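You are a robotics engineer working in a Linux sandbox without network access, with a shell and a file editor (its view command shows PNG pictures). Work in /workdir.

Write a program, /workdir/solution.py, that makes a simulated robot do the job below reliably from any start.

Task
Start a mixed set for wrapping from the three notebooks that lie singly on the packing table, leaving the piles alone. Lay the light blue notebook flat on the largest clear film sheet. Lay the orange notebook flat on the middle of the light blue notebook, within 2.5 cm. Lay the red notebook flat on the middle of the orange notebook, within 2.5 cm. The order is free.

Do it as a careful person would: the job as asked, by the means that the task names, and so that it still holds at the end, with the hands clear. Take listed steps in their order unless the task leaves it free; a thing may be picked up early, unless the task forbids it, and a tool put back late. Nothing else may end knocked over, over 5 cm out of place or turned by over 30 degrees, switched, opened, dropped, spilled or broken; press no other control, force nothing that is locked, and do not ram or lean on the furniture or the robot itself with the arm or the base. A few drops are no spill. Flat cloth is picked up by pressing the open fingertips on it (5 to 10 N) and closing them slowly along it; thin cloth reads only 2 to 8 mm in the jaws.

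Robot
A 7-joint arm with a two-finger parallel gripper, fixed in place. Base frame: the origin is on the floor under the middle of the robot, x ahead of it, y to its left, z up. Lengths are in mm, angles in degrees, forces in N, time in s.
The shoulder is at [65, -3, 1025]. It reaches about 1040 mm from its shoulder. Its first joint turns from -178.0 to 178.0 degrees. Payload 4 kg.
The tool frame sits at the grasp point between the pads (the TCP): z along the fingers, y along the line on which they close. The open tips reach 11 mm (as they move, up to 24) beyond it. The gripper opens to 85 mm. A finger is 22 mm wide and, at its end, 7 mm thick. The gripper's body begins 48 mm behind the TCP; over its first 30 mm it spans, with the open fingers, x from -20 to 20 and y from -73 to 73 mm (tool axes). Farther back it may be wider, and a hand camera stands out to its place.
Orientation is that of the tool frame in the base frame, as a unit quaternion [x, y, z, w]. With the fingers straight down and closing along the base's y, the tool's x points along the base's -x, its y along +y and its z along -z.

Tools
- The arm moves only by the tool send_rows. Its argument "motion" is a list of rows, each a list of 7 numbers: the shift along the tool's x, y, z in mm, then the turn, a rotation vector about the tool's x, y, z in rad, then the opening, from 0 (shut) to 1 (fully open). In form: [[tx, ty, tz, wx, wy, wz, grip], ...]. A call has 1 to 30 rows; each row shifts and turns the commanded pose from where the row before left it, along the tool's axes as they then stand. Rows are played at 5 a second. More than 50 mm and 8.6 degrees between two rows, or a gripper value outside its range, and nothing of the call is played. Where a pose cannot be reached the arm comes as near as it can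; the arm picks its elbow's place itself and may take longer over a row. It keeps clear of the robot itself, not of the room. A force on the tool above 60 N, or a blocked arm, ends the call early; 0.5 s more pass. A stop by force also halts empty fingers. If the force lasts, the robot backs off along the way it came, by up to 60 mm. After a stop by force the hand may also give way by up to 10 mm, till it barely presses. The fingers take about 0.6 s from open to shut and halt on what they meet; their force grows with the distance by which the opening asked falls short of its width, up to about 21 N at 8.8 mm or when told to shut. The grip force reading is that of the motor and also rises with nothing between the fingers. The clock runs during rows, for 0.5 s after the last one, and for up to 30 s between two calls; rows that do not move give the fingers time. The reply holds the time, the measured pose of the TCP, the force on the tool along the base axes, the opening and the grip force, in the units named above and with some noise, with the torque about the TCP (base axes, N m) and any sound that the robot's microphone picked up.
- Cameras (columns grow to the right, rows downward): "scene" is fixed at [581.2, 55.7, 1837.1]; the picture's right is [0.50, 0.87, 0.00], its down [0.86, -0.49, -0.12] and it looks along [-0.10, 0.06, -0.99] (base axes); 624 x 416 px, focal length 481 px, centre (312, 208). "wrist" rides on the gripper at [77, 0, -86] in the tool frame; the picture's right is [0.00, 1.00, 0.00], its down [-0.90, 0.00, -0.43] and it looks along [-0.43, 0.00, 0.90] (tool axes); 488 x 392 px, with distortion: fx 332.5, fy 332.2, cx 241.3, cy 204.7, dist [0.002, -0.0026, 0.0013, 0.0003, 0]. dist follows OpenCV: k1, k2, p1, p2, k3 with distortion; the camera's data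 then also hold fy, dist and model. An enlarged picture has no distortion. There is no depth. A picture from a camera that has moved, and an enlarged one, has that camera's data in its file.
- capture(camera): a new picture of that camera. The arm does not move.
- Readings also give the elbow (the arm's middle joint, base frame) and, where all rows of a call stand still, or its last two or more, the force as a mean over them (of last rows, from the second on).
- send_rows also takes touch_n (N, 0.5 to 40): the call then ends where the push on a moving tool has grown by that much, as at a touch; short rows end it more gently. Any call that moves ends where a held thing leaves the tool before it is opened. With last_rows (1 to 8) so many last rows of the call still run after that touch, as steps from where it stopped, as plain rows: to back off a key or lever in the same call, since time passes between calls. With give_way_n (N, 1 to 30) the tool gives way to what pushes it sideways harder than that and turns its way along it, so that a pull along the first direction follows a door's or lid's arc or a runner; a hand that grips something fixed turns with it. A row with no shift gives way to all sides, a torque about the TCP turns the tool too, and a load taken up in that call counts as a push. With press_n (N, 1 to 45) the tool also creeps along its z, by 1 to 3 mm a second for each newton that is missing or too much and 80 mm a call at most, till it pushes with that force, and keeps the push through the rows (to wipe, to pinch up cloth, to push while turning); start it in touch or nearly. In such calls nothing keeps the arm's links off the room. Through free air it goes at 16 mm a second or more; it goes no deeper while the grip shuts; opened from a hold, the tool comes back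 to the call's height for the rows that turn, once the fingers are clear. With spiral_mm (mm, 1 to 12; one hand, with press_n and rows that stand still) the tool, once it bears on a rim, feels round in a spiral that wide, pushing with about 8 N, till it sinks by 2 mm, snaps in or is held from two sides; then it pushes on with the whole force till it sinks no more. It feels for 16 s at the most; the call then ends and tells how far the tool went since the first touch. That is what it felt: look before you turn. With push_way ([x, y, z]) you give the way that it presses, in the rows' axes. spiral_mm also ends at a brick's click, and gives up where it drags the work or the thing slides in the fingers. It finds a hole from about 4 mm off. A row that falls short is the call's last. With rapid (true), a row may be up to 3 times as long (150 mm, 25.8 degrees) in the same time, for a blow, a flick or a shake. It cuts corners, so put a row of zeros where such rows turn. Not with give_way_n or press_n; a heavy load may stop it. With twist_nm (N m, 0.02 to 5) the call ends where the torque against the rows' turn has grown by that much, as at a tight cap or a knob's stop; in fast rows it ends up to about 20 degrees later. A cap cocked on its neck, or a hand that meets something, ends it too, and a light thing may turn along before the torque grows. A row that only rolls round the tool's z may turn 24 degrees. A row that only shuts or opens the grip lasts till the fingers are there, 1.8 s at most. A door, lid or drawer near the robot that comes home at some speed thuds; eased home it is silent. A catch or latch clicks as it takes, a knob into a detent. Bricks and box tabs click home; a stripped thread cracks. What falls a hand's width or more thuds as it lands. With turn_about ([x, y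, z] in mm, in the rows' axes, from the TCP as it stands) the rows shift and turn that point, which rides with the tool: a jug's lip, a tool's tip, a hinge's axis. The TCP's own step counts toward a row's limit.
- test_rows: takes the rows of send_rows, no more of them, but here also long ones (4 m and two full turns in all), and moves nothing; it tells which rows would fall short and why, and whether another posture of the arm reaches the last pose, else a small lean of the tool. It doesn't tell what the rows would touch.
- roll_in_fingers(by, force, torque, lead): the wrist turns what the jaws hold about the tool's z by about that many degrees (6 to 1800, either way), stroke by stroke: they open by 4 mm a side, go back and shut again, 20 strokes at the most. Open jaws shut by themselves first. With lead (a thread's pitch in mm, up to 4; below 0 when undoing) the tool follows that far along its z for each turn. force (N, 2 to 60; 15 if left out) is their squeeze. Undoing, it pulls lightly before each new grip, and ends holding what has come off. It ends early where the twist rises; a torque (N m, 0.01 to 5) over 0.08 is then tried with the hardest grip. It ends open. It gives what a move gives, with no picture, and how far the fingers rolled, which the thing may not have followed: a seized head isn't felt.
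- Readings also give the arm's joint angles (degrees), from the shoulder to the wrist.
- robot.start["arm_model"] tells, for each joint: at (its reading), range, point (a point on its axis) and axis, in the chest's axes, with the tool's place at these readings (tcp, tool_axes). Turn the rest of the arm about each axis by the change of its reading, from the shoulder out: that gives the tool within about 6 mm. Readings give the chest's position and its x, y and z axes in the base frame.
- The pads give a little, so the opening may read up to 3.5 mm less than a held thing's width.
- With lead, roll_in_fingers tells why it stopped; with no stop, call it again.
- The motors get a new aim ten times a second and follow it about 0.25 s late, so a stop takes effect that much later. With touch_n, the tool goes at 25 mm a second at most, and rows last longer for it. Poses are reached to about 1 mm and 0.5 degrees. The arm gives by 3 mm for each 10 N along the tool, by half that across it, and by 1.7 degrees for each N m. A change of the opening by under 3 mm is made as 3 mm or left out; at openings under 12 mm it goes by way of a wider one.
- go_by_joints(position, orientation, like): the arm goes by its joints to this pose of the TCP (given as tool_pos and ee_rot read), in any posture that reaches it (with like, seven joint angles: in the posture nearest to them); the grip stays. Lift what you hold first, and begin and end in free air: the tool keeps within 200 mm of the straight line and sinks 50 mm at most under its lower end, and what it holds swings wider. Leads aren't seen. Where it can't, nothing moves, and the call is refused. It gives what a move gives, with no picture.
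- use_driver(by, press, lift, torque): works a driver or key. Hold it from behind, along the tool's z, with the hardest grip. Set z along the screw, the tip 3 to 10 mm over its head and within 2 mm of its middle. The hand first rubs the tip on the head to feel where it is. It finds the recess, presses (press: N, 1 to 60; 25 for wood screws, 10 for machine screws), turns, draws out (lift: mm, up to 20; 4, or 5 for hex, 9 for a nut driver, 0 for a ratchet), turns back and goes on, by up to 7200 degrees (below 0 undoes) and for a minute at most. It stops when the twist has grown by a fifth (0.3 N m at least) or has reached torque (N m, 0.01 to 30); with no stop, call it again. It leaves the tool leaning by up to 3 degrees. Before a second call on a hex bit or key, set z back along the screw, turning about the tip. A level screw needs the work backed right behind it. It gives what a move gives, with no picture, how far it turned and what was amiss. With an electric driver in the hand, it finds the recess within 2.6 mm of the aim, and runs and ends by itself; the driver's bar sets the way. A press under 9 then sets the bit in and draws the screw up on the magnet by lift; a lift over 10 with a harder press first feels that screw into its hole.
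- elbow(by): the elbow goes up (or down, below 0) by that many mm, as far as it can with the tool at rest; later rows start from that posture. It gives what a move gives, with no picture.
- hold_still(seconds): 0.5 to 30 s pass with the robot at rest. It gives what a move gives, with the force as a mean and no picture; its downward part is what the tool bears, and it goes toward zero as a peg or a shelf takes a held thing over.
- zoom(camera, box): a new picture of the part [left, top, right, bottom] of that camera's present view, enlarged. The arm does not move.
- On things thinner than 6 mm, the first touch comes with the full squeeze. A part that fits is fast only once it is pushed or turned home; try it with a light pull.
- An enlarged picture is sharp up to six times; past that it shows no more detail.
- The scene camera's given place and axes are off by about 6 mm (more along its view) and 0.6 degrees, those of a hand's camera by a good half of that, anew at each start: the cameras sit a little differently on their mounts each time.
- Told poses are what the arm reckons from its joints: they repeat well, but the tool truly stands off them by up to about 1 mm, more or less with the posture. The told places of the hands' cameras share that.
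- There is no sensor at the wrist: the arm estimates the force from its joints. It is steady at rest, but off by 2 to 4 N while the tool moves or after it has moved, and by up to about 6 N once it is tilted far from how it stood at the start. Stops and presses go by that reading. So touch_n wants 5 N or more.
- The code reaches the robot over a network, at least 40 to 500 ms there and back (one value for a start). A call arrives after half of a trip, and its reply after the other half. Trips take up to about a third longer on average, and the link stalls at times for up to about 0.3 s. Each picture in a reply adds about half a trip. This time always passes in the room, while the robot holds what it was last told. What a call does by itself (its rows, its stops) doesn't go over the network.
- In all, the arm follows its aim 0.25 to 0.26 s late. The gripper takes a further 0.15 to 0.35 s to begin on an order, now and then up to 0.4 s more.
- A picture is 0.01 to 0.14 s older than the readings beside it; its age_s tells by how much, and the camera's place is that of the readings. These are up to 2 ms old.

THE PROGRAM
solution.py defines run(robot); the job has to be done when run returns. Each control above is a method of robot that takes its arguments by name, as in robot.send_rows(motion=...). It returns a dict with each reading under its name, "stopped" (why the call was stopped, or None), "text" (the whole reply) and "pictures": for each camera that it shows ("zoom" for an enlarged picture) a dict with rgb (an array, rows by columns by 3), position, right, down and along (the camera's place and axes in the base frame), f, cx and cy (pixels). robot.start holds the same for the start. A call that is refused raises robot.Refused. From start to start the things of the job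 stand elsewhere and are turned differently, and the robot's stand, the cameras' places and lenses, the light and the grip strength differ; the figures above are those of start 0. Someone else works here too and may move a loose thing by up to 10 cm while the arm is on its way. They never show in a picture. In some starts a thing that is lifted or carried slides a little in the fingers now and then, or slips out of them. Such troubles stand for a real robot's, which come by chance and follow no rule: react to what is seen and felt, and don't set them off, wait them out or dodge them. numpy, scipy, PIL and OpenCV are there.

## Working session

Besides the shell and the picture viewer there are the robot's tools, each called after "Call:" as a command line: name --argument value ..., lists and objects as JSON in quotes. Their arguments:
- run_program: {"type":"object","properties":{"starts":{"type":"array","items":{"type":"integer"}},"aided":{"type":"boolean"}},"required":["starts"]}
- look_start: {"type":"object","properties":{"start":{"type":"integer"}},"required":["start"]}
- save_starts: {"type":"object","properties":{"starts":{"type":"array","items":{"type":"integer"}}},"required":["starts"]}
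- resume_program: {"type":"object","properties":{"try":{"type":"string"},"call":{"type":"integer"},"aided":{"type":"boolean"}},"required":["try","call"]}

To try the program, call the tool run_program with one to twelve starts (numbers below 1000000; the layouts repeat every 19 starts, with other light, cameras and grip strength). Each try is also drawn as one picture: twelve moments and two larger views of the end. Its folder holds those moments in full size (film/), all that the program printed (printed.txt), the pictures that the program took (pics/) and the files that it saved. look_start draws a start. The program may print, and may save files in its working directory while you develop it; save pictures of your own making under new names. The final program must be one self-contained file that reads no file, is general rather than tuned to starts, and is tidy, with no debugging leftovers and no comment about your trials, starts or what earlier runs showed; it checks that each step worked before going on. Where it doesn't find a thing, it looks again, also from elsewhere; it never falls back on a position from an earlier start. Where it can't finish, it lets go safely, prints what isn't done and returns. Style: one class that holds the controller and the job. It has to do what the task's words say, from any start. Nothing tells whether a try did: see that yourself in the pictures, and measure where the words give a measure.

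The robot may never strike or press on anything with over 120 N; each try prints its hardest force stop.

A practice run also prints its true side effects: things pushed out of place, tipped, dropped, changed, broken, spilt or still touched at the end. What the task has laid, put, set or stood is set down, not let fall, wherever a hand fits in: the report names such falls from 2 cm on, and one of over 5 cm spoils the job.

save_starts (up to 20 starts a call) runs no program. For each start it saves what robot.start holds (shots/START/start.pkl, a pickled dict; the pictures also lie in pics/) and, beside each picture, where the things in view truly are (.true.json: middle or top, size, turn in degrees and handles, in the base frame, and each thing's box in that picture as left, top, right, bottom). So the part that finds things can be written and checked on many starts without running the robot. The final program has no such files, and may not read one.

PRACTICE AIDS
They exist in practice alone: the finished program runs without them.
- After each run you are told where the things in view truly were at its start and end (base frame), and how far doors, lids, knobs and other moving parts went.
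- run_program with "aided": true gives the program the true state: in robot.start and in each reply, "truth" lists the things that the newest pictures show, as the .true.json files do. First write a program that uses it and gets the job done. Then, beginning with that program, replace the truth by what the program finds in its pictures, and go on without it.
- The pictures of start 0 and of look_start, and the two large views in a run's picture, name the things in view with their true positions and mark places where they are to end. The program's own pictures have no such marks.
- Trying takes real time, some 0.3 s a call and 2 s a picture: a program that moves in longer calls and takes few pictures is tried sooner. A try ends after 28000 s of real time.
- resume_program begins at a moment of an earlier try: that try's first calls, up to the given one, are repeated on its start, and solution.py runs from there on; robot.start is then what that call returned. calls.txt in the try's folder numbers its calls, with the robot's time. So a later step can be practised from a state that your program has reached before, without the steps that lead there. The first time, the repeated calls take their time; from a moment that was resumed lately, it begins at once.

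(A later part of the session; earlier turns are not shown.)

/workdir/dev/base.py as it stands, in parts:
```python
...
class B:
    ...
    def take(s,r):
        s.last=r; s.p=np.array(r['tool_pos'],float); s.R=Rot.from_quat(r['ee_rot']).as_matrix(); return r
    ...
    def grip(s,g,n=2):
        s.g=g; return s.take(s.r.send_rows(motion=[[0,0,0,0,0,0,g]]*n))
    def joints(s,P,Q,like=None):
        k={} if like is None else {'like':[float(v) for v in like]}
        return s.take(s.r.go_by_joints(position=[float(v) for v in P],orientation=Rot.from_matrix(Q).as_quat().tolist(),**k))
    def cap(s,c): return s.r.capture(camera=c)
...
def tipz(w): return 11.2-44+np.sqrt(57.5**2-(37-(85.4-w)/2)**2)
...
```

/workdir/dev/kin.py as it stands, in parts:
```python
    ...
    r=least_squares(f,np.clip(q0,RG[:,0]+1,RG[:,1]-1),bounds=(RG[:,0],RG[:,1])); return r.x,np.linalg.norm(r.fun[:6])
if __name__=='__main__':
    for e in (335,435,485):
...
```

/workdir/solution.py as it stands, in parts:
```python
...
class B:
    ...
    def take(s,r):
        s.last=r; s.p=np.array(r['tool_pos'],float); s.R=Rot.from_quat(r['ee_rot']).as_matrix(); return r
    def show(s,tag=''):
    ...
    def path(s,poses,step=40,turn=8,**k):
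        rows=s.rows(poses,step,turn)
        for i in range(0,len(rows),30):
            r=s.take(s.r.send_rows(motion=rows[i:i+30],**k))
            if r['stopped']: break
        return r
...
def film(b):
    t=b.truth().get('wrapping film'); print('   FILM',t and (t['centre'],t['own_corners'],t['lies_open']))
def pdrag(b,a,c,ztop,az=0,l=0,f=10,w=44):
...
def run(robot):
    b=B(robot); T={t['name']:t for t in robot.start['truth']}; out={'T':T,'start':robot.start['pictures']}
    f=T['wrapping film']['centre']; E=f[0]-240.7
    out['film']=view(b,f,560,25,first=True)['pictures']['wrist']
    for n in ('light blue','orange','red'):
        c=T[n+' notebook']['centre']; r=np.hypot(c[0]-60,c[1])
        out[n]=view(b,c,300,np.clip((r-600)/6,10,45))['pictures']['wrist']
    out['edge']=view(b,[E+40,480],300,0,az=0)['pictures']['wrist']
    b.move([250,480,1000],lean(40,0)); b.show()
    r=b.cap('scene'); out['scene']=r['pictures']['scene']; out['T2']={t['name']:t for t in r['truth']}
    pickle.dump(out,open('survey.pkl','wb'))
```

View /workdir/dev/o.png

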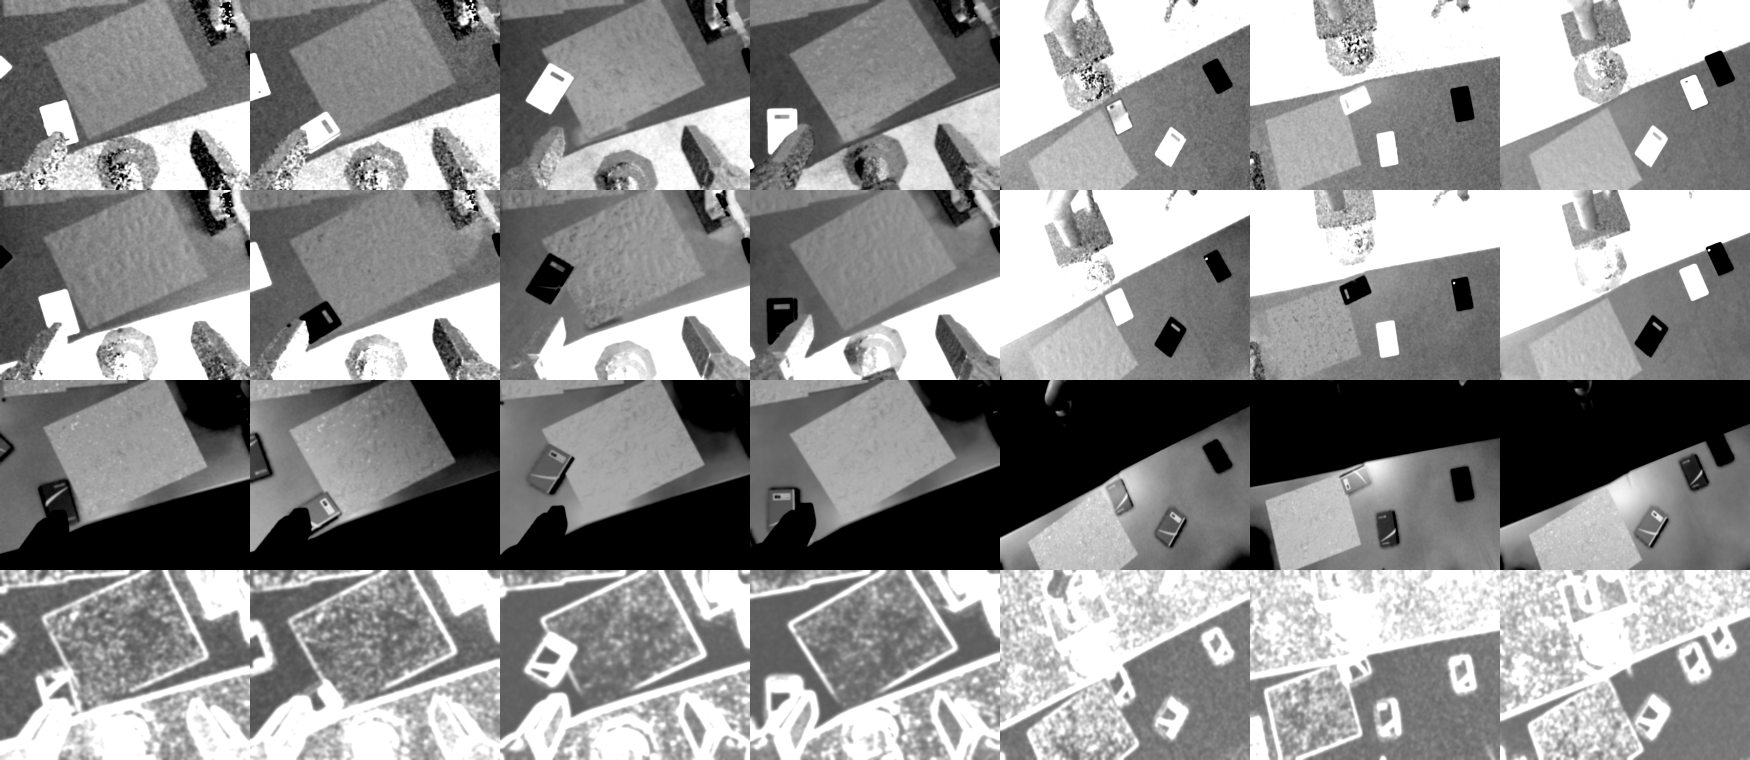

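```bash
cd /workdir
cat > dev/main.py <<'E'
"""Stack the light blue, orange and red notebooks on the largest film sheet.

A notebook is wider than the jaws open, so each one is slid over the table's front edge, taken
there by its faces, carried low, and laid down far edge first. Lengths are in mm, angles in degrees.
"""
from collections import namedtuple

import cv2
import numpy as np
from scipy.spatial.transform import Rotation

UP = np.array([0.0, 0.0, 1.0])

# A rectangle on the table: its middle, the heading of its long side, and (length, width).
Rect = namedtuple("Rect", "xy heading size")


class Setback(Exception):
    """A step did not come out as intended."""


class NotebookStacker:
    ORDER = ("light blue", "orange", "red")
    HUES = {"light blue": (198, 20), "orange": (36, 22), "red": (352, 17)}  # middle, half range
    COVER = (146.0, 86.0)
    OUTLINE = (146.0, 102.0)        # the cover with room for the coil on either side
    COIL = 8.0
    THICKNESS = 7.2
    FILM = (420.0, 345.0)
    BENCH_HEIGHT = 760.0            # serves until the table has been touched

    SHOULDER = np.array([60.0, 0.0, 1025.0])
    WRIST_TO_TCP = 309.0
    EASY_REACH, FULL_REACH = 695.0, 722.0       # shoulder to wrist
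    HAND_CAMERA = np.array([77.0, 0.0, -86.0])
    FULL_OPENING = 85.0
    FINGER_HALF_WIDTH, FINGER_THICKNESS = 11.0, 7.5

    STATIONS = np.arange(400.0, 621.0, 20.0)    # along the edge, where a level hand clears the stand
    STATION_DEPTH = 30.0            # how far a notebook's middle stays inside the edge
    CARRY_PITCH, CARRY_HEIGHT = 17.0, 22.0
    STACK_TOLERANCE, FILM_TOLERANCE = 9.0, 35.0
    MOST_STEPS = 45

    def __init__(self, robot):
        self.robot = robot
        self.opening = self.FULL_OPENING
        self.table_z = self.BENCH_HEIGHT
        self.edge_heading = 0.0     # of the front edge's inward normal
        self.edge_offset = None     # of the front edge along that normal
        self.film = None
        self.books = {}
        self.stacked = []
        self.holding = False
        self.in_posture = False
        self.note(robot.start)

    # ------------------------------------------------------------------ geometry

    @staticmethod
    def unit(heading):
        angle = np.radians(heading)
        return np.stack([np.cos(angle), np.sin(angle)], axis=-1)

    @staticmethod
    def wrap(angle, period=360.0):
        return (angle + period / 2) % period - period / 2

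    def bearing(self, xy):
        """Heading from the shoulder to a place."""
        dx, dy = np.asarray(xy)[:2] - self.SHOULDER[:2]
        return np.degrees(np.arctan2(dy, dx))

    def depth(self, xy):
        """How far inside the table's front edge a place lies."""
        return np.asarray(xy) @ self.unit(self.edge_heading) - self.edge_offset

    def on_table(self, depth, along):
        return (np.multiply.outer(self.edge_offset + depth, self.unit(self.edge_heading))
                + np.multiply.outer(along, self.unit(self.edge_heading + 90)))

    def half_extent(self, rect, heading):
        turn = np.radians(rect.heading - heading)
        return (rect.size[0] * np.abs(np.cos(turn)) + rect.size[1] * np.abs(np.sin(turn))) / 2

    def gap(self, a, b):
        """Clearance between two rectangles, negative where they overlap. Takes arrays of poses."""
        gaps = [np.abs(np.sum((a.xy - b.xy) * self.unit(axis), axis=-1))
                - self.half_extent(a, axis) - self.half_extent(b, axis)
                for axis in (a.heading, a.heading + 90, b.heading, b.heading + 90)]
        return np.max(np.broadcast_arrays(*gaps), axis=0)

    def inset(self, inner, outer):
        """How far one rectangle lies within another, negative where it sticks out."""
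        return min(side / 2 - abs((inner.xy - outer.xy) @ self.unit(axis)) - self.half_extent(inner, axis)
                   for side, axis in zip(outer.size, (outer.heading, outer.heading + 90)))

    def outline(self, book):
        return book._replace(size=self.OUTLINE)

    def upright(self, heading, lean=0.0):
        """Fingers down and leaning towards the heading; the hand camera is on that side."""
        out, lean = np.append(self.unit(heading), 0), np.radians(lean)
        x, z = out * np.cos(lean) + UP * np.sin(lean), out * np.sin(lean) - UP * np.cos(lean)
        return np.column_stack([x, np.cross(z, x), z])

    def level(self, heading, pitch=0.0):
        """Fingers along the heading and pitched down, one above the other; tool y points up."""
        pitch = np.radians(pitch)
        x = np.append(self.unit(heading + 90), 0)
        z = np.append(self.unit(heading), 0) * np.cos(pitch) - UP * np.sin(pitch)
        return np.column_stack([x, np.cross(z, x), z])

    @staticmethod
    def tip_length(opening):
        """How far the fingertips reach beyond the TCP; they swing on 57.5 mm links."""
        return np.sqrt(57.5 ** 2 - (opening / 2 - 5.7) ** 2) - 32.8

    def reaching(self, pose_at, least_lean=0):
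        """The pose pose_at(lean) that leans no more than the arm's reach demands, or None."""
        for lean in range(least_lean, 56):
            position, axes = pose_at(lean)
            span = np.linalg.norm(position - self.WRIST_TO_TCP * axes[:, 2] - self.SHOULDER)
            if span < np.interp(lean, (30, 55), (self.EASY_REACH, self.FULL_REACH)):
                return position, axes
        return None

    def fingertip_pose(self, xy, z, heading, opening, least_lean=0):
        """The pose that puts the lowest edge of the fingertips at a point, or None."""
        def pose_at(lean):
            axes = self.upright(heading, lean)
            tip = [-self.FINGER_HALF_WIDTH, 0, self.tip_length(opening)]
            return np.append(xy, z) - axes @ tip, axes
        return self.reaching(pose_at, least_lean)

    # ------------------------------------------------------------------ arm

    def note(self, reply):
        self.reply = reply
        self.position = np.array(reply["tool_pos"], float)
        self.axes = Rotation.from_quat(reply["ee_rot"]).as_matrix()

    def rows_through(self, poses, step=40.0, turn=7.0, start=None):
        """Rows that lead through poses (position, axes), each optionally with a new opening."""
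        position, axes = start or (self.position, self.axes)
        rows = []
        for goal, goal_axes, *opening in poses:
            self.opening = opening[0] if opening else self.opening
            spin = Rotation.from_matrix(axes.T @ goal_axes).as_rotvec()
            count = max(1, int(np.ceil(max(np.linalg.norm(goal - position) / step,
                                           np.degrees(np.linalg.norm(spin)) / turn))))
            for _ in range(count):
                shift = axes.T @ (goal - position) / count
                rows.append([float(v) for v in (*shift, *spin / count, self.opening / self.FULL_OPENING)])
                axes = axes @ Rotation.from_rotvec(spin / count).as_matrix()
            position = goal
        return rows

    def play(self, rows, **options):
        """Plays rows; tells whether a touch that was asked for ended them."""
        for first in range(0, len(rows), 30):
            self.note(self.robot.send_rows(motion=rows[first:first + 30], **options))
            if self.holding and self.reply["width"] < 2.5:
                self.holding = False
                raise Setback("the notebook left the fingers")
            if self.reply["stopped"]:
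                if "touch_n" in options and "as much as was asked" in self.reply["stopped"]:
                    return True
                raise Setback(self.reply["stopped"])
        return False

    def move(self, *poses, step=40.0, turn=7.0):
        self.play(self.rows_through(poses, step, turn))
        if np.linalg.norm(self.position - poses[-1][0]) > 15:
            raise Setback("the arm fell short of its pose")

    def shift(self, offset, step=40.0):
        self.play(self.rows_through([(self.position + offset, self.axes)], step))

    def feel(self, offset, step=3.0):
        """Moves slowly by the offset at most; tells whether the tool met something."""
        return self.play(self.rows_through([(self.position + offset, self.axes)], step), touch_n=6)

    def set_opening(self, opening):
        self.opening = opening
        self.play([[0, 0, 0, 0, 0, 0, opening / self.FULL_OPENING]] * 2)

    def swing(self, pose, like):
        """Goes through free air to a pose, in the posture nearest to the given joint angles."""
        self.note(self.robot.go_by_joints(position=pose[0].tolist(), like=[float(q) for q in like],
                                          orientation=Rotation.from_matrix(pose[1]).as_quat().tolist()))
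        if self.reply["stopped"]:
            raise Setback(self.reply["stopped"])

    def rise(self, height=120.0):
        """Lifts the TCP straight up to at least this height over the table."""
        missing = self.table_z + height - self.position[2]
        if missing > 5:
            self.shift(missing * UP)

    def travel(self, pose, opening):
        """Brings the upright hand to a pose above the table, staying well over the notebooks."""
        self.rise(min(120.0, pose[0][2] - self.table_z))
        if not self.in_posture:
            bearing = self.bearing(pose[0])
            self.swing((pose[0], pose[1]), [bearing, 35, 0, 80, 0, 60, 0])
            self.in_posture = True
        self.move((*pose, opening), step=45.0, turn=8.0)

    def touch_down(self, pose, opening, margin=8.0):
        """Lowers the fingertips to about this pose until they touch; returns how much higher that was."""
        position, axes = pose
        self.travel((position + 55 * UP, axes), opening)
        self.move((position + margin * UP, axes), step=16.0)
        if not self.feel(-(2 * margin + 6) * UP):
            raise Setback("the fingertips found nothing to touch")
        return self.position[2] - position[2]

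    # ------------------------------------------------------------------ pictures

    def capture(self, camera):
        picture = dict(self.robot.capture(camera=camera)["pictures"][camera])
        picture["clear"] = np.ones(picture["rgb"].shape[:2], np.uint8)
        if camera == "wrist":
            inner, tip = self.reply["width"] / 2 - 2, self.tip_length(self.reply["width"]) + 3
            for side in (-1, 1):
                finger = np.array([[x, side * y, z] for x in (-13, 15) for y, z in (
                    (inner, tip), (inner + 13, tip), (inner + 37, tip - 55), (inner, tip - 55),
                    (inner, -55), (75, -55))])
                corners = self.project(picture, self.position + finger @ self.axes.T)
                cv2.fillConvexPoly(picture["clear"], cv2.convexHull(corners.astype(np.int32)), 0)
        return picture

    @staticmethod
    def project(picture, points):
        rays = points - np.asarray(picture["position"])
        distance = np.maximum(rays @ picture["along"], 1.0)
        x, y = rays @ picture["right"] / distance, rays @ picture["down"] / distance
        k1, k2, p1, p2, k3 = picture.get("dist", np.zeros(5))
        r2 = np.minimum(x * x + y * y, 2.0)
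        radial = 1 + r2 * (k1 + r2 * (k2 + r2 * k3))
        x, y = (x * radial + 2 * p1 * x * y + p2 * (r2 + 2 * x * x),
                y * radial + 2 * p2 * x * y + p1 * (r2 + 2 * y * y))
        return np.stack([picture["cx"] + picture["f"] * x,
                         picture["cy"] + picture.get("fy", picture["f"]) * y], axis=-1)

    def plan_view(self, picture, middle, radius, cell, z):
        """The picture as a square map of the plane z (columns along x), and where it is seen."""
        ticks = np.arange(-round(radius / cell), round(radius / cell) + 1) * cell
        x, y = np.meshgrid(middle[0] + ticks, middle[1] + ticks)
        pixels = self.project(picture, np.stack([x, y, np.full_like(x, z)], axis=-1))
        pixels = np.clip(pixels, -10, 5000).astype(np.float32)
        rgb = cv2.remap(picture["rgb"].astype(np.float32), pixels, None, cv2.INTER_LINEAR,
                        borderMode=cv2.BORDER_REPLICATE)
        return rgb, cv2.remap(picture["clear"], pixels, None, cv2.INTER_NEAREST) > 0

    @staticmethod
    def table_brightness(picture):
        rgb = picture["rgb"].astype(np.float32)
        value = rgb.max(axis=2)
        return np.percentile(value[value - rgb.min(axis=2) < 0.2 * value + 1], 80)

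    def colour_masks(self, picture, rgb):
        hue = cv2.cvtColor(rgb / 255, cv2.COLOR_RGB2HSV)[..., 0]
        vivid = np.ptp(rgb, axis=2) > np.maximum(0.36 * self.table_brightness(picture), 0.38 * rgb.max(axis=2))
        return {colour: vivid & (np.abs(self.wrap(hue - middle)) < span)
                for colour, (middle, span) in self.HUES.items()}

    def fit_rectangle(self, votes, middle, cell, size):
        """Lays a rectangle on a map of votes (+1 for, -1 against, 0 unseen).

        Returns it with the shares of its area for and against, and of its surround for.
        """
        half = votes.shape[0] // 2
        inner = tuple(2 * round((side / cell - 1) / 2) + 1 for side in size)
        outer = tuple(side + 2 * max(2, round(0.08 * size[1] / cell)) for side in inner)

        def turned(heading):
            matrix = cv2.getRotationMatrix2D((half, half), heading, 1)
            return cv2.warpAffine(votes, matrix, votes.shape)

        def total(values, box):
            return cv2.boxFilter(values, -1, box, normalize=False, borderType=cv2.BORDER_CONSTANT)

        def best(heading):
            values = turned(heading)
            favour = np.maximum(values, 0)
            score = total(values, inner) - total(favour, outer) + total(favour, inner)
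            _, peak, _, place = cv2.minMaxLoc(cv2.GaussianBlur(score, (0, 0), 1.0))
            return peak, heading, place

        rough = max(best(heading) for heading in np.arange(0.0, 180.0, 5.0))[1]
        _, heading, (column, row) = max(best(rough + change) for change in np.arange(-4, 4.1, 0.5))
        values = turned(heading)
        favour, against = np.maximum(values, 0), np.maximum(-values, 0)
        inside, area = total(favour, inner)[row, column], np.prod(inner)
        xy = middle + cell * ((column - half) * self.unit(heading) + (row - half) * self.unit(heading + 90))
        return (Rect(xy, heading, size), inside / area, total(against, inner)[row, column] / area,
                (total(favour, outer)[row, column] - inside) / (np.prod(outer) - area))

    def find_book(self, picture, colour, z, near=None, within=220.0, least_seen=0.8):
        """The cover of this colour and of a notebook's size at the height z, or None."""
        middle, radius = (np.array([620.0, 100.0]), 720.0) if near is None else (near, within)
        rgb, seen = self.plan_view(picture, middle, radius, 4.0, z)
        patches = cv2.dilate((self.colour_masks(picture, rgb)[colour] & seen).astype(np.uint8), np.ones((5, 5)))
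        _, _, stats, centres = cv2.connectedComponentsWithStats(patches)
        found = []
        for area, centre in zip(stats[1:, cv2.CC_STAT_AREA] * 16, centres[1:]):
            spot = middle + 4.0 * (centre - patches.shape[0] // 2)
            if not 0.25 < area / np.prod(self.COVER) < 2.5 or np.linalg.norm(spot - self.SHOULDER[:2]) > 1000:
                continue
            rgb, seen = self.plan_view(picture, spot, 140.0, 1.0, z)
            masks = self.colour_masks(picture, rgb)
            others = np.any([mask for name, mask in masks.items() if name != colour], axis=0)
            cover = cv2.morphologyEx((masks[colour] & seen).astype(np.uint8), cv2.MORPH_OPEN, np.ones((2, 2)))
            cover = cv2.morphologyEx(cover, cv2.MORPH_CLOSE, cv2.getStructuringElement(cv2.MORPH_ELLIPSE, (25, 25)))
            cv2.drawContours(cover, cv2.findContours(cover, cv2.RETR_EXTERNAL, cv2.CHAIN_APPROX_SIMPLE)[0], -1, 1, -1)
            votes = np.where(cover > 0, 1, np.where(seen & ~others, -1, 0)).astype(np.float32)
            book, favour, against, spill = self.fit_rectangle(votes, spot, 1.0, self.COVER)
            self.quality = favour, against, spill
            if favour >= least_seen and against < 0.2 and spill < 0.35:
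                found.append((favour - spill, book))
        return max(found, key=lambda entry: entry[0])[1] if found else None

    def find_film(self, picture):
        """The best place for the large sheet in a picture, and whether all of the sheet is seen there.

        The film is a little greener than the cloth under it, whatever the shading.
        """
        middle, cell = np.array([650.0, 0.0]), 5.0
        smooth = dict(picture, rgb=cv2.GaussianBlur(picture["rgb"].astype(np.float32), (0, 0), 1.2))
        rgb, seen = self.plan_view(smooth, middle, 800.0, cell, self.table_z)
        value = rgb.max(axis=2)
        pale = seen & (value > 0.55 * self.table_brightness(picture)) & (np.ptp(rgb, axis=2) < 0.22 * value)
        usable = (pale & (rgb.min(axis=2) < 250)).astype(np.float32)
        if usable.sum() < 500:
            return None, False
        green = np.log(rgb + 1) @ np.array([-0.5, 1, -0.5], np.float32)
        green = np.clip(green - np.median(green[usable > 0]), -0.03, 0.03)
        green = cv2.blur(green * usable, (3, 3)) / np.maximum(cv2.blur(usable, (3, 3)), 1e-3)
        levels = np.clip(128 + 4000 * green, 0, 255).astype(np.uint8)
        threshold, _ = cv2.threshold(levels[usable > 0], 0, 255, cv2.THRESH_OTSU)
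        covered = np.any(list(self.colour_masks(picture, rgb).values()), axis=0)
        covered = cv2.dilate(covered.astype(np.uint8), np.ones((5, 5))) > 0
        votes = np.where(usable > 0, np.where(levels > threshold, 1, -1), np.where(seen & ~pale, -1, 0))
        film, favour, against, spill = self.fit_rectangle((votes * ~covered).astype(np.float32), middle, cell, self.FILM)
        self.quality = favour, against, spill
        return (film if favour > 0.25 else None), favour > 0.72 and against < 0.1 and spill < 0.3

    def find_edge(self, picture, middle, radius):
        """The table's front edge against the dark floor: (heading of its normal, offset), or None."""
        cell = radius / 150
        rgb, seen = self.plan_view(picture, middle, radius, cell, self.table_z)
        light = cv2.blur(rgb.min(axis=2), (1, 5)) / self.table_brightness(picture)
        points = []
        for row in range(0, light.shape[0], 3):
            for column in np.flatnonzero((light[row, :-1] < 0.42) & (light[row, 1:] >= 0.42)):
                floor, top = slice(column - 12, column - 2), slice(column + 3, column + 25)
                if (12 <= column < light.shape[1] - 25 and seen[row, floor.start:top.stop].all()
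                        and light[row, floor].max() < 0.42 and light[row, top].min() > 0.5):
                    points.append(middle + cell * (np.array([column + 0.5, row]) - light.shape[0] // 2))
        if len(points) < 15:
            return None
        points, lines = np.array(points), []
        for heading in np.arange(-20, 20.1, 0.5):
            offsets = points @ self.unit(heading)
            support = np.clip(1 - np.abs(offsets[:, None] - offsets) / (3 * cell), 0, 1).sum(axis=1)
            lines.append((support.max(), heading, offsets[support.argmax()]))
        support, heading, offset = max(lines)
        return (heading, offset) if support > 12 else None
E
cat > dev/tv.py <<'E'
import pickle,glob,json,time,sys,numpy as np,cv2
sys.path.insert(0,'dev'); from main import *
np.set_printoptions(precision=2,suppress=True,linewidth=200)
class R: start={'tool_pos':[0,0,0],'ee_rot':[0,1,0,0]}
s=NotebookStacker(R)
def prep(p,wrist):
    p=dict(p); p['clear']=np.ones(p['rgb'].shape[:2],np.uint8)
    if wrist: p['clear'][255:,:138]=0; p['clear'][255:,350:]=0
    return p
def book(p,c,T,**k):
    s.quality=None; b=s.find_book(p,c,767,**k); t=T[c+' notebook']
    if b is None: return f'{c[0]}:None {None if s.quality is None else np.array(s.quality)}'
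    cen=np.array(t['centre'][:2])-4*s.unit(t['yaw']+180)
    return f"{c[0]}:{(b.xy-cen).round().astype(int)} {s.wrap(b.heading-t['yaw']-90,180):.0f} {np.array(s.quality)}"
def film(p,T):
    f,ok=s.find_film(p)
    return f"F:{None if f is None else ((f.xy-T['wrapping film']['centre'][:2]).round().astype(int),round(float(f.heading)-99))} {ok} {np.array(s.quality)}"
def edge(p,T,mid,r):
    e=s.find_edge(p,np.array(mid,float),r); E=T['wrapping film']['centre'][0]-240.7
    return 'E:None' if e is None else f"E:{e[0]} {(e[1]-480*s.unit(e[0])[1])/s.unit(e[0])[0]-E:.1f}"
if __name__=='__main__':
  t0=time.time()
  for i in range(19):
    p=prep(pickle.load(open(f'shots/{i}/start.pkl','rb'))['pictures']['scene'],0)
    T={t['name']:t for t in json.load(open(f'shots/{i}/pics/000_scene.true.json'))['things']}
    print(i,*[book(p,c,T) for c in s.ORDER],film(p,T),edge(p,T,[450,400],400))
  for f in sorted(glob.glob('runs/009_*/survey.pkl')):
    d=pickle.load(open(f,'rb')); T=d['T']
    print(f[14:16],*[book(prep(d[c],1),c,T) for c in s.ORDER],film(prep(d['film'],1),T),edge(prep(d['edge'],1),T,[T['wrapping film']['centre'][0]-230,480],220))
  print(time.time()-t0)
E
python3 dev/tv.py
```

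```text
0 l:[-3  2] -0 [1.   0.   0.14] o:[-6  2] 0 [1.   0.   0.15] r:[-7 -1] -0 [1.   0.   0.16] F:(array([-7,  2]), -1) True [0.91 0.   0.17] E:0.0 -5.0
1 l:None [0.67 0.32 0.04] o:[ -2 -16] -0 [1.  0.  0.2] r:[ -5 -18] -0 [1.   0.   0.16] F:(array([ -6, -17]), 0) False [1.  0.  0.4] E:0.0 -8.3
2 l:[2 0] 0 [0.97 0.02 0.02] o:[ 3 -3] -0 [1.   0.   0.17] r:[ 6 -6] -0 [1.   0.   0.17] F:(array([-3,  4]), 1) True [0.82 0.01 0.06] E:0.0 6.4
3 l:[ 8 -7] 1 [0.91 0.08 0.02] o:[ 5 -8] -0 [1.   0.   0.26] r:[ 7 -9] -0 [1.   0.   0.23] F:(array([  5, -15]), 0) True [0.98 0.   0.11] E:-0.5 3.3
4 l:[-3 -3] 0 [0.99 0.   0.14] o:[-2 -2] -0 [1.   0.   0.23] r:[-2 -2] -0 [1.   0.   0.24] F:(array([-5, -2]), 0) True [0.76 0.   0.08] E:0.0 -1.6
5 l:[ 0 -1] -1 [0.98 0.02 0.04] o:[ 0 -2] -0 [1.  0.  0.3] r:[ 2 -2] -0 [1.   0.   0.28] F:(array([397,  83]), -18) False [0.77 0.11 0.08] E:0.5 -4.3
6 l:[  4 -12] 0 [1.   0.   0.15] o:[ 4 -8] 0 [1.   0.   0.14] r:[ 0 -9] 0 [1.  0.  0.2] F:(array([  9, -12]), 1) True [0.96 0.03 0.12] E:1.0 2.9
7 l:[8 4] -0 [1.   0.   0.23] o:[5 7] -0 [1.   0.   0.34] r:[7 8] 0 [1.   0.   0.34] F:(array([ 8, -2]), 0) True [0.95 0.04 0.18] E:0.0 -5.0
8 l:[ 3 14] -0 [0.99 0.   0.1 ] o:[ 2 13] -0 [1.   0.   0.24] r:[ 2 14] -0 [1.   0.   0.25] F:(array([ 2, 10]), 0) True [0.93 0.06 0.1 ] E:0.0 1.0
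9 l:[-18   6] 0 [0.97 0.02 0.05] o:[-18   6] -0 [1.   0.   0.28] r:[-18   6] -0 [1.  0.  0.3] F:(array([-20,   4]), 0) True [0.99 0.   0.08] E:0.0 -19.6
10 l:[ 7 11] 0 [1.   0.   0.15] o:[ 7 14] -0 [1.  0.  0.3] r:[ 7 16] -0 [1.   0.   0.32] F:(array([0, 9]), 0) True [0.78 0.   0.02] E:0.0 6.4
11 l:[-22   6] 1 [0.85 0.13 0.  ] o:[-18   3] -0 [1.   0.   0.31] r:[-18   4] -0 [1.   0.   0.32] F:(array([-21,   3]), 0) True [0.98 0.   0.02] E:0.0 -18.3
12 l:[-5 -5] 0 [0.99 0.01 0.13] o:[-7 -4] 0 [1.   0.   0.27] r:[-9 -4] 0 [1.   0.   0.29] F:(array([ 0, -9]), 0) True [0.89 0.09 0.11] E:0.5 -8.1
13 l:[-15  12] 0 [0.99 0.01 0.08] o:[-12  13] -0 [1.   0.   0.27] r:[-13  11] -0 [1.   0.   0.23] F:(array([-58,  34]), -10) False [0.93 0.   0.4 ] E:0.0 -12.3
14 l:[  4 -12] 0 [0.99 0.01 0.07] o:[  5 -14] -0 [1.   0.   0.23] r:[  7 -20] -0 [1.   0.   0.15] F:(array([ -2, -18]), 0) True [0.89 0.03 0.17] E:-0.5 8.5
15 l:[5 1] 0 [1.   0.   0.21] o:[3 2] 0 [1.   0.   0.11] r:[3 5] 0 [1.   0.   0.29] F:(array([-3, -2]), -1) True [0.79 0.   0.14] E:0.0 0.4
16 l:[-3 -4] 0 [1.   0.   0.12] o:[-2 -7] -0 [1.   0.   0.08] r:[-1 -8] -0 [1.   0.   0.07] F:(array([-3, -4]), 0) True [0.94 0.   0.02] E:None
17 l:[15  8] -1 [0.87 0.12 0.09] o:[13  5] 0 [1.   0.   0.27] r:[12  7] 0 [1.   0.   0.27] F:(array([18,  2]), 0) False [0.99 0.01 0.45] E:1.0 0.1
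18 l:[ 5 -6] 0 [0.99 0.01 0.12] o:[ 5 -4] 0 [1.   0.   0.26] r:[ 5 -4] 0 [1.   0.   0.26] F:(array([  4, -10]), 0) True [1.   0.   0.05] E:0.0 3.7
10 l:[6 4] 0 [1.  0.  0.2] o:[3 5] -0 [1.   0.   0.28] r:[2 6] -0 [1.   0.   0.32] F:(array([9, 1]), -1) True [0.98 0.   0.03] E:0.0 5.6
15 l:[ 1 -3] -0 [1.   0.   0.25] o:[-1 -3] -0 [1.   0.   0.27] r:[ 2 -3] 0 [1.   0.   0.27] F:(array([-4, -9]), 0) True [0.99 0.   0.03] E:0.5 -2.2
19 l:[4 1] 0 [0.99 0.   0.06] o:[2 3] -0 [1.   0.   0.14] r:[2 3] 0 [1.   0.   0.16] F:(array([4, 2]), 0) True [0.98 0.01 0.05] E:0.0 4.1
20 l:[3 0] 0 [1.   0.   0.12] o:[2 2] -0 [1.   0.   0.22] r:[3 2] -0 [1.   0.   0.21] F:(array([0, 0]), 0) True [0.97 0.   0.03] E:0.0 2.6
22 l:[3 5] 0 [0.94 0.06 0.09] o:[2 6] 0 [1.  0.  0.3] r:[0 6] 0 [1.   0.   0.32] F:(array([3, 0]), 2) True [0.97 0.   0.06] E:0.5 1.3
23 l:[0 6] 0 [1.  0.  0.2] o:[1 5] 0 [1.   0.   0.21] r:[0 5] -0 [1.   0.   0.22] F:(array([1, 0]), 0) True [0.98 0.   0.03] E:-0.5 -0.1
28 l:[4 8] 0 [0.99 0.   0.06] o:[1 8] 0 [1.   0.   0.15] r:[3 8] 0 [1.   0.   0.22] F:(array([3, 2]), 0) True [0.97 0.   0.02] E:0.0 2.6
35 l:[-1  1] 0 [0.93 0.06 0.03] o:[-2  3] 0 [1.   0.   0.09] r:[-1  2] 0 [0.99 0.   0.08] F:(array([-3,  2]), 1) True [0.94 0.01 0.05] E:0.5 0.4
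15.229349851608276
```

```bash
cd /workdir
cat > dev/t2.py <<'E'
import sys; sys.path.insert(0,'dev')
from tv import *
for c in s.ORDER:
  out=[]
  for f in sorted(glob.glob('runs/009_*/survey.pkl')):
    d=pickle.load(open(f,'rb')); t=d['T'][c+' notebook']; p=prep(d[c],1)
    rgb,seen=s.plan_view(p,np.array(t['centre'][:2]),100,.5,767.3)
    m=s.colour_masks(p,rgb)[c]; yx=np.argwhere(m)[:,::-1]*.5-100
    u=yx@s.unit(t['yaw']+90); v=yx@s.unit(t['yaw'])
    out.append([np.percentile(u,.1),np.percentile(u,99.9),np.percentile(v,.1),np.percentile(v,99.9)])
  o=np.array(out); print(c,o.mean(0),'len',(o[:,1]-o[:,0]),'wid',(o[:,3]-o[:,2]))
E
python3 dev/t2.py
```

```text
light blue [-72.44  73.54 -42.51  45.66] len [147.79 148.09 144.73 145.8  146.49 147.03 144.04 143.92] wid [89.18 89.63 87.4  88.16 88.05 89.19 87.07 86.64]
orange [-73.31  73.62 -48.26  45.75] len [148.5 148.  145.5 147.5 148.5 147.  146.  144.5] wid [ 90.    90.    88.5   89.    90.5   89.   127.59  87.5 ]
red [-73.44  73.81 -43.38  45.88] len [149.5 148.5 146.  147.  149.  147.  147.  144. ] wid [90.5 89.5 88.5 89.5 90.5 89.5 88.5 87.5]
```

```bash
cd /workdir; cat > dev/e8.py <<'E'
def run(robot):
    b=B(robot); N='light blue notebook'
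    T={t['name']:t for t in robot.start['truth']}; c=np.array(T[N]['centre'])
    b.joints([c[0],c[1],950],lean(20,0),like=[20,50,0,70,0,60,0])
    def get():
        b.grip(1); b.move([b.p[0],b.p[1],960]); r=b.cap('wrist'); t=[t for t in r['truth'] if t['name']==N][0]; print('  now',t['centre'],t['yaw']); return t
    t=get()
    for w,rel,rot,d,f in ((44,0,40,(0,0),10),(62,0,-40,(0,0),10),(85,90,40,(0,0),10),(62,0,-45,(100,0),10),(62,0,45,(-100,0),10),(85,90,-45,(100,0),10),(62,0,45,(-100,0),6)):
        c=np.array(t['centre']); az=(t['yaw']+90+rel-20+90)%180-90+20
        P=np.array([c[0],c[1],767.4+tipz(w)]); b.g=w/85
        b.move(P+[0,0,50],lean(az,0)); b.move(P+[0,0,8]); b.move(P-[0,0,6],step=3,touch_n=6)
        if w==62 and rot==-40: b.cap('wrist')
        b.take(b.r.send_rows(motion=[[0,0,0,0,0,0,b.g]]*3,press_n=f))
        b.move(b.p+[*d,0],lean(az+rot,0),step=15,turn=5,press_n=f); print('w',w,'rel',rel,'rot',rot,d,'want',t['yaw']+rot,b.last['wrist_force'],b.last['width'])
        b.move(b.p+[0,0,40]); t=get()
E
cat dev/base.py dev/e8.py > solution.py
```

```text
(no output)
```

Call:
run_program --starts '[6]' --aided true

```text
start 6: the program ran to its end; ended at 122 s after 68 calls; force stops 0; side effects: none; picture: runs/010_start6/film.png
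truly, at the start (base frame, mm): light blue notebook middle [461.0, 360.0, 763.0], turned 20.0 degrees; wrapping film middle [625.0, -158.0, 760.0], its own corners [[422.0, 22.0, 760.0], [487.0, -392.0, 760.0], [828.0, -339.0, 760.0], [763.0, 76.0, 760.0]], 100% lying open; orange notebook middle [685.0, 273.0, 764.0], turned -90.0 degrees; red notebook middle [655.0, 607.0, 764.0], turned -90.0 degrees; cover of the light blue notebook middle [465.0, 361.0, 767.0], turned to -0.0 degrees (shut 0.0, open 170.0); coil offcut middle [888.0, 172.0, 761.0], turned -90.0 degrees
truly, at the end (base frame, mm): light blue notebook middle [583.0, 425.0, 763.0], turned 25.0 degrees; wrapping film middle [625.0, -158.0, 760.0], its own corners [[422.0, 22.0, 760.0], [487.0, -392.0, 760.0], [828.0, -339.0, 760.0], [763.0, 76.0, 760.0]], 100% lying open; orange notebook middle [686.0, 268.0, 764.0], turned -91.0 degrees; red notebook middle [655.0, 607.0, 764.0], turned -90.0 degrees; cover of the light blue notebook middle [587.0, 427.0, 767.0], turned to -0.0 degrees (shut 0.0, open 170.0)
truly, parts that move: cover of the light blue notebook turns from 0 (shut) to 170 (open) degrees: -0 at the start, -0 to -0 on the way, -0 at the end
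  now [461.0, 360.0, 763.0] 20.0
w 44 rel 0 rot 40 (0, 0) want 60.0 [3.2, -1.8, 10.8] 44.8
  now [530.0, 402.0, 763.0] 22.0
w 62 rel 0 rot -40 (0, 0) want -18.0 [3.0, 1.7, 9.0] 64.4
  now [528.0, 404.0, 763.0] 19.0
w 85 rel 90 rot 40 (0, 0) want 59.0 [0.8, 0.9, 7.9] 85.6
  now [529.0, 405.0, 763.0] 55.0
w 62 rel 0 rot -45 (100, 0) want 10.0 [-0.4, 2.7, 9.5] 64.0
  now [628.0, 407.0, 763.0] 11.0
w 62 rel 0 rot 45 (-100, 0) want 56.0 [4.8, 2.2, 9.3] 63.6
  now [612.0, 407.0, 763.0] 0.0
w 85 rel 90 rot -45 (100, 0) want -45.0 [2.2, 0.1, 10.1] 85.6
  now [673.0, 405.0, 763.0] -28.0
w 62 rel 0 rot 45 (-100, 0) want 17.0 [3.4, 1.0, 5.6] 63.2
  now [583.0, 425.0, 763.0] 25.0
```

```bash
cd /workdir
cd runs/010_start6/pics; python3 - <<'E'
import cv2,glob,numpy as np
f=sorted(glob.glob('*wrist.png'))[1:]
ims=[cv2.resize(cv2.imread(x),None,fx=.55,fy=.55,interpolation=cv2.INTER_AREA) for x in f]
ims+= [ims[0]*0]*(10-len(ims))
cv2.imwrite('/workdir/dev/o.png',np.vstack([np.hstack(ims[:5]),np.hstack(ims[5:10])])); print(f)
E
ls ../film
```

```text
['005_wrist.png', '017_wrist.png', '022_wrist.png', '029_wrist.png', '041_wrist.png', '053_wrist.png', '064_wrist.png', '075_wrist.png', '086_wrist.png']
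00_0s.png
01_15s.png
02_22s.png
03_33s.png
04_46s.png
05_57s.png
06_64s.png
07_76s.png
08_87s.png
09_102s.png
10_109s.png
11_122s.png
```

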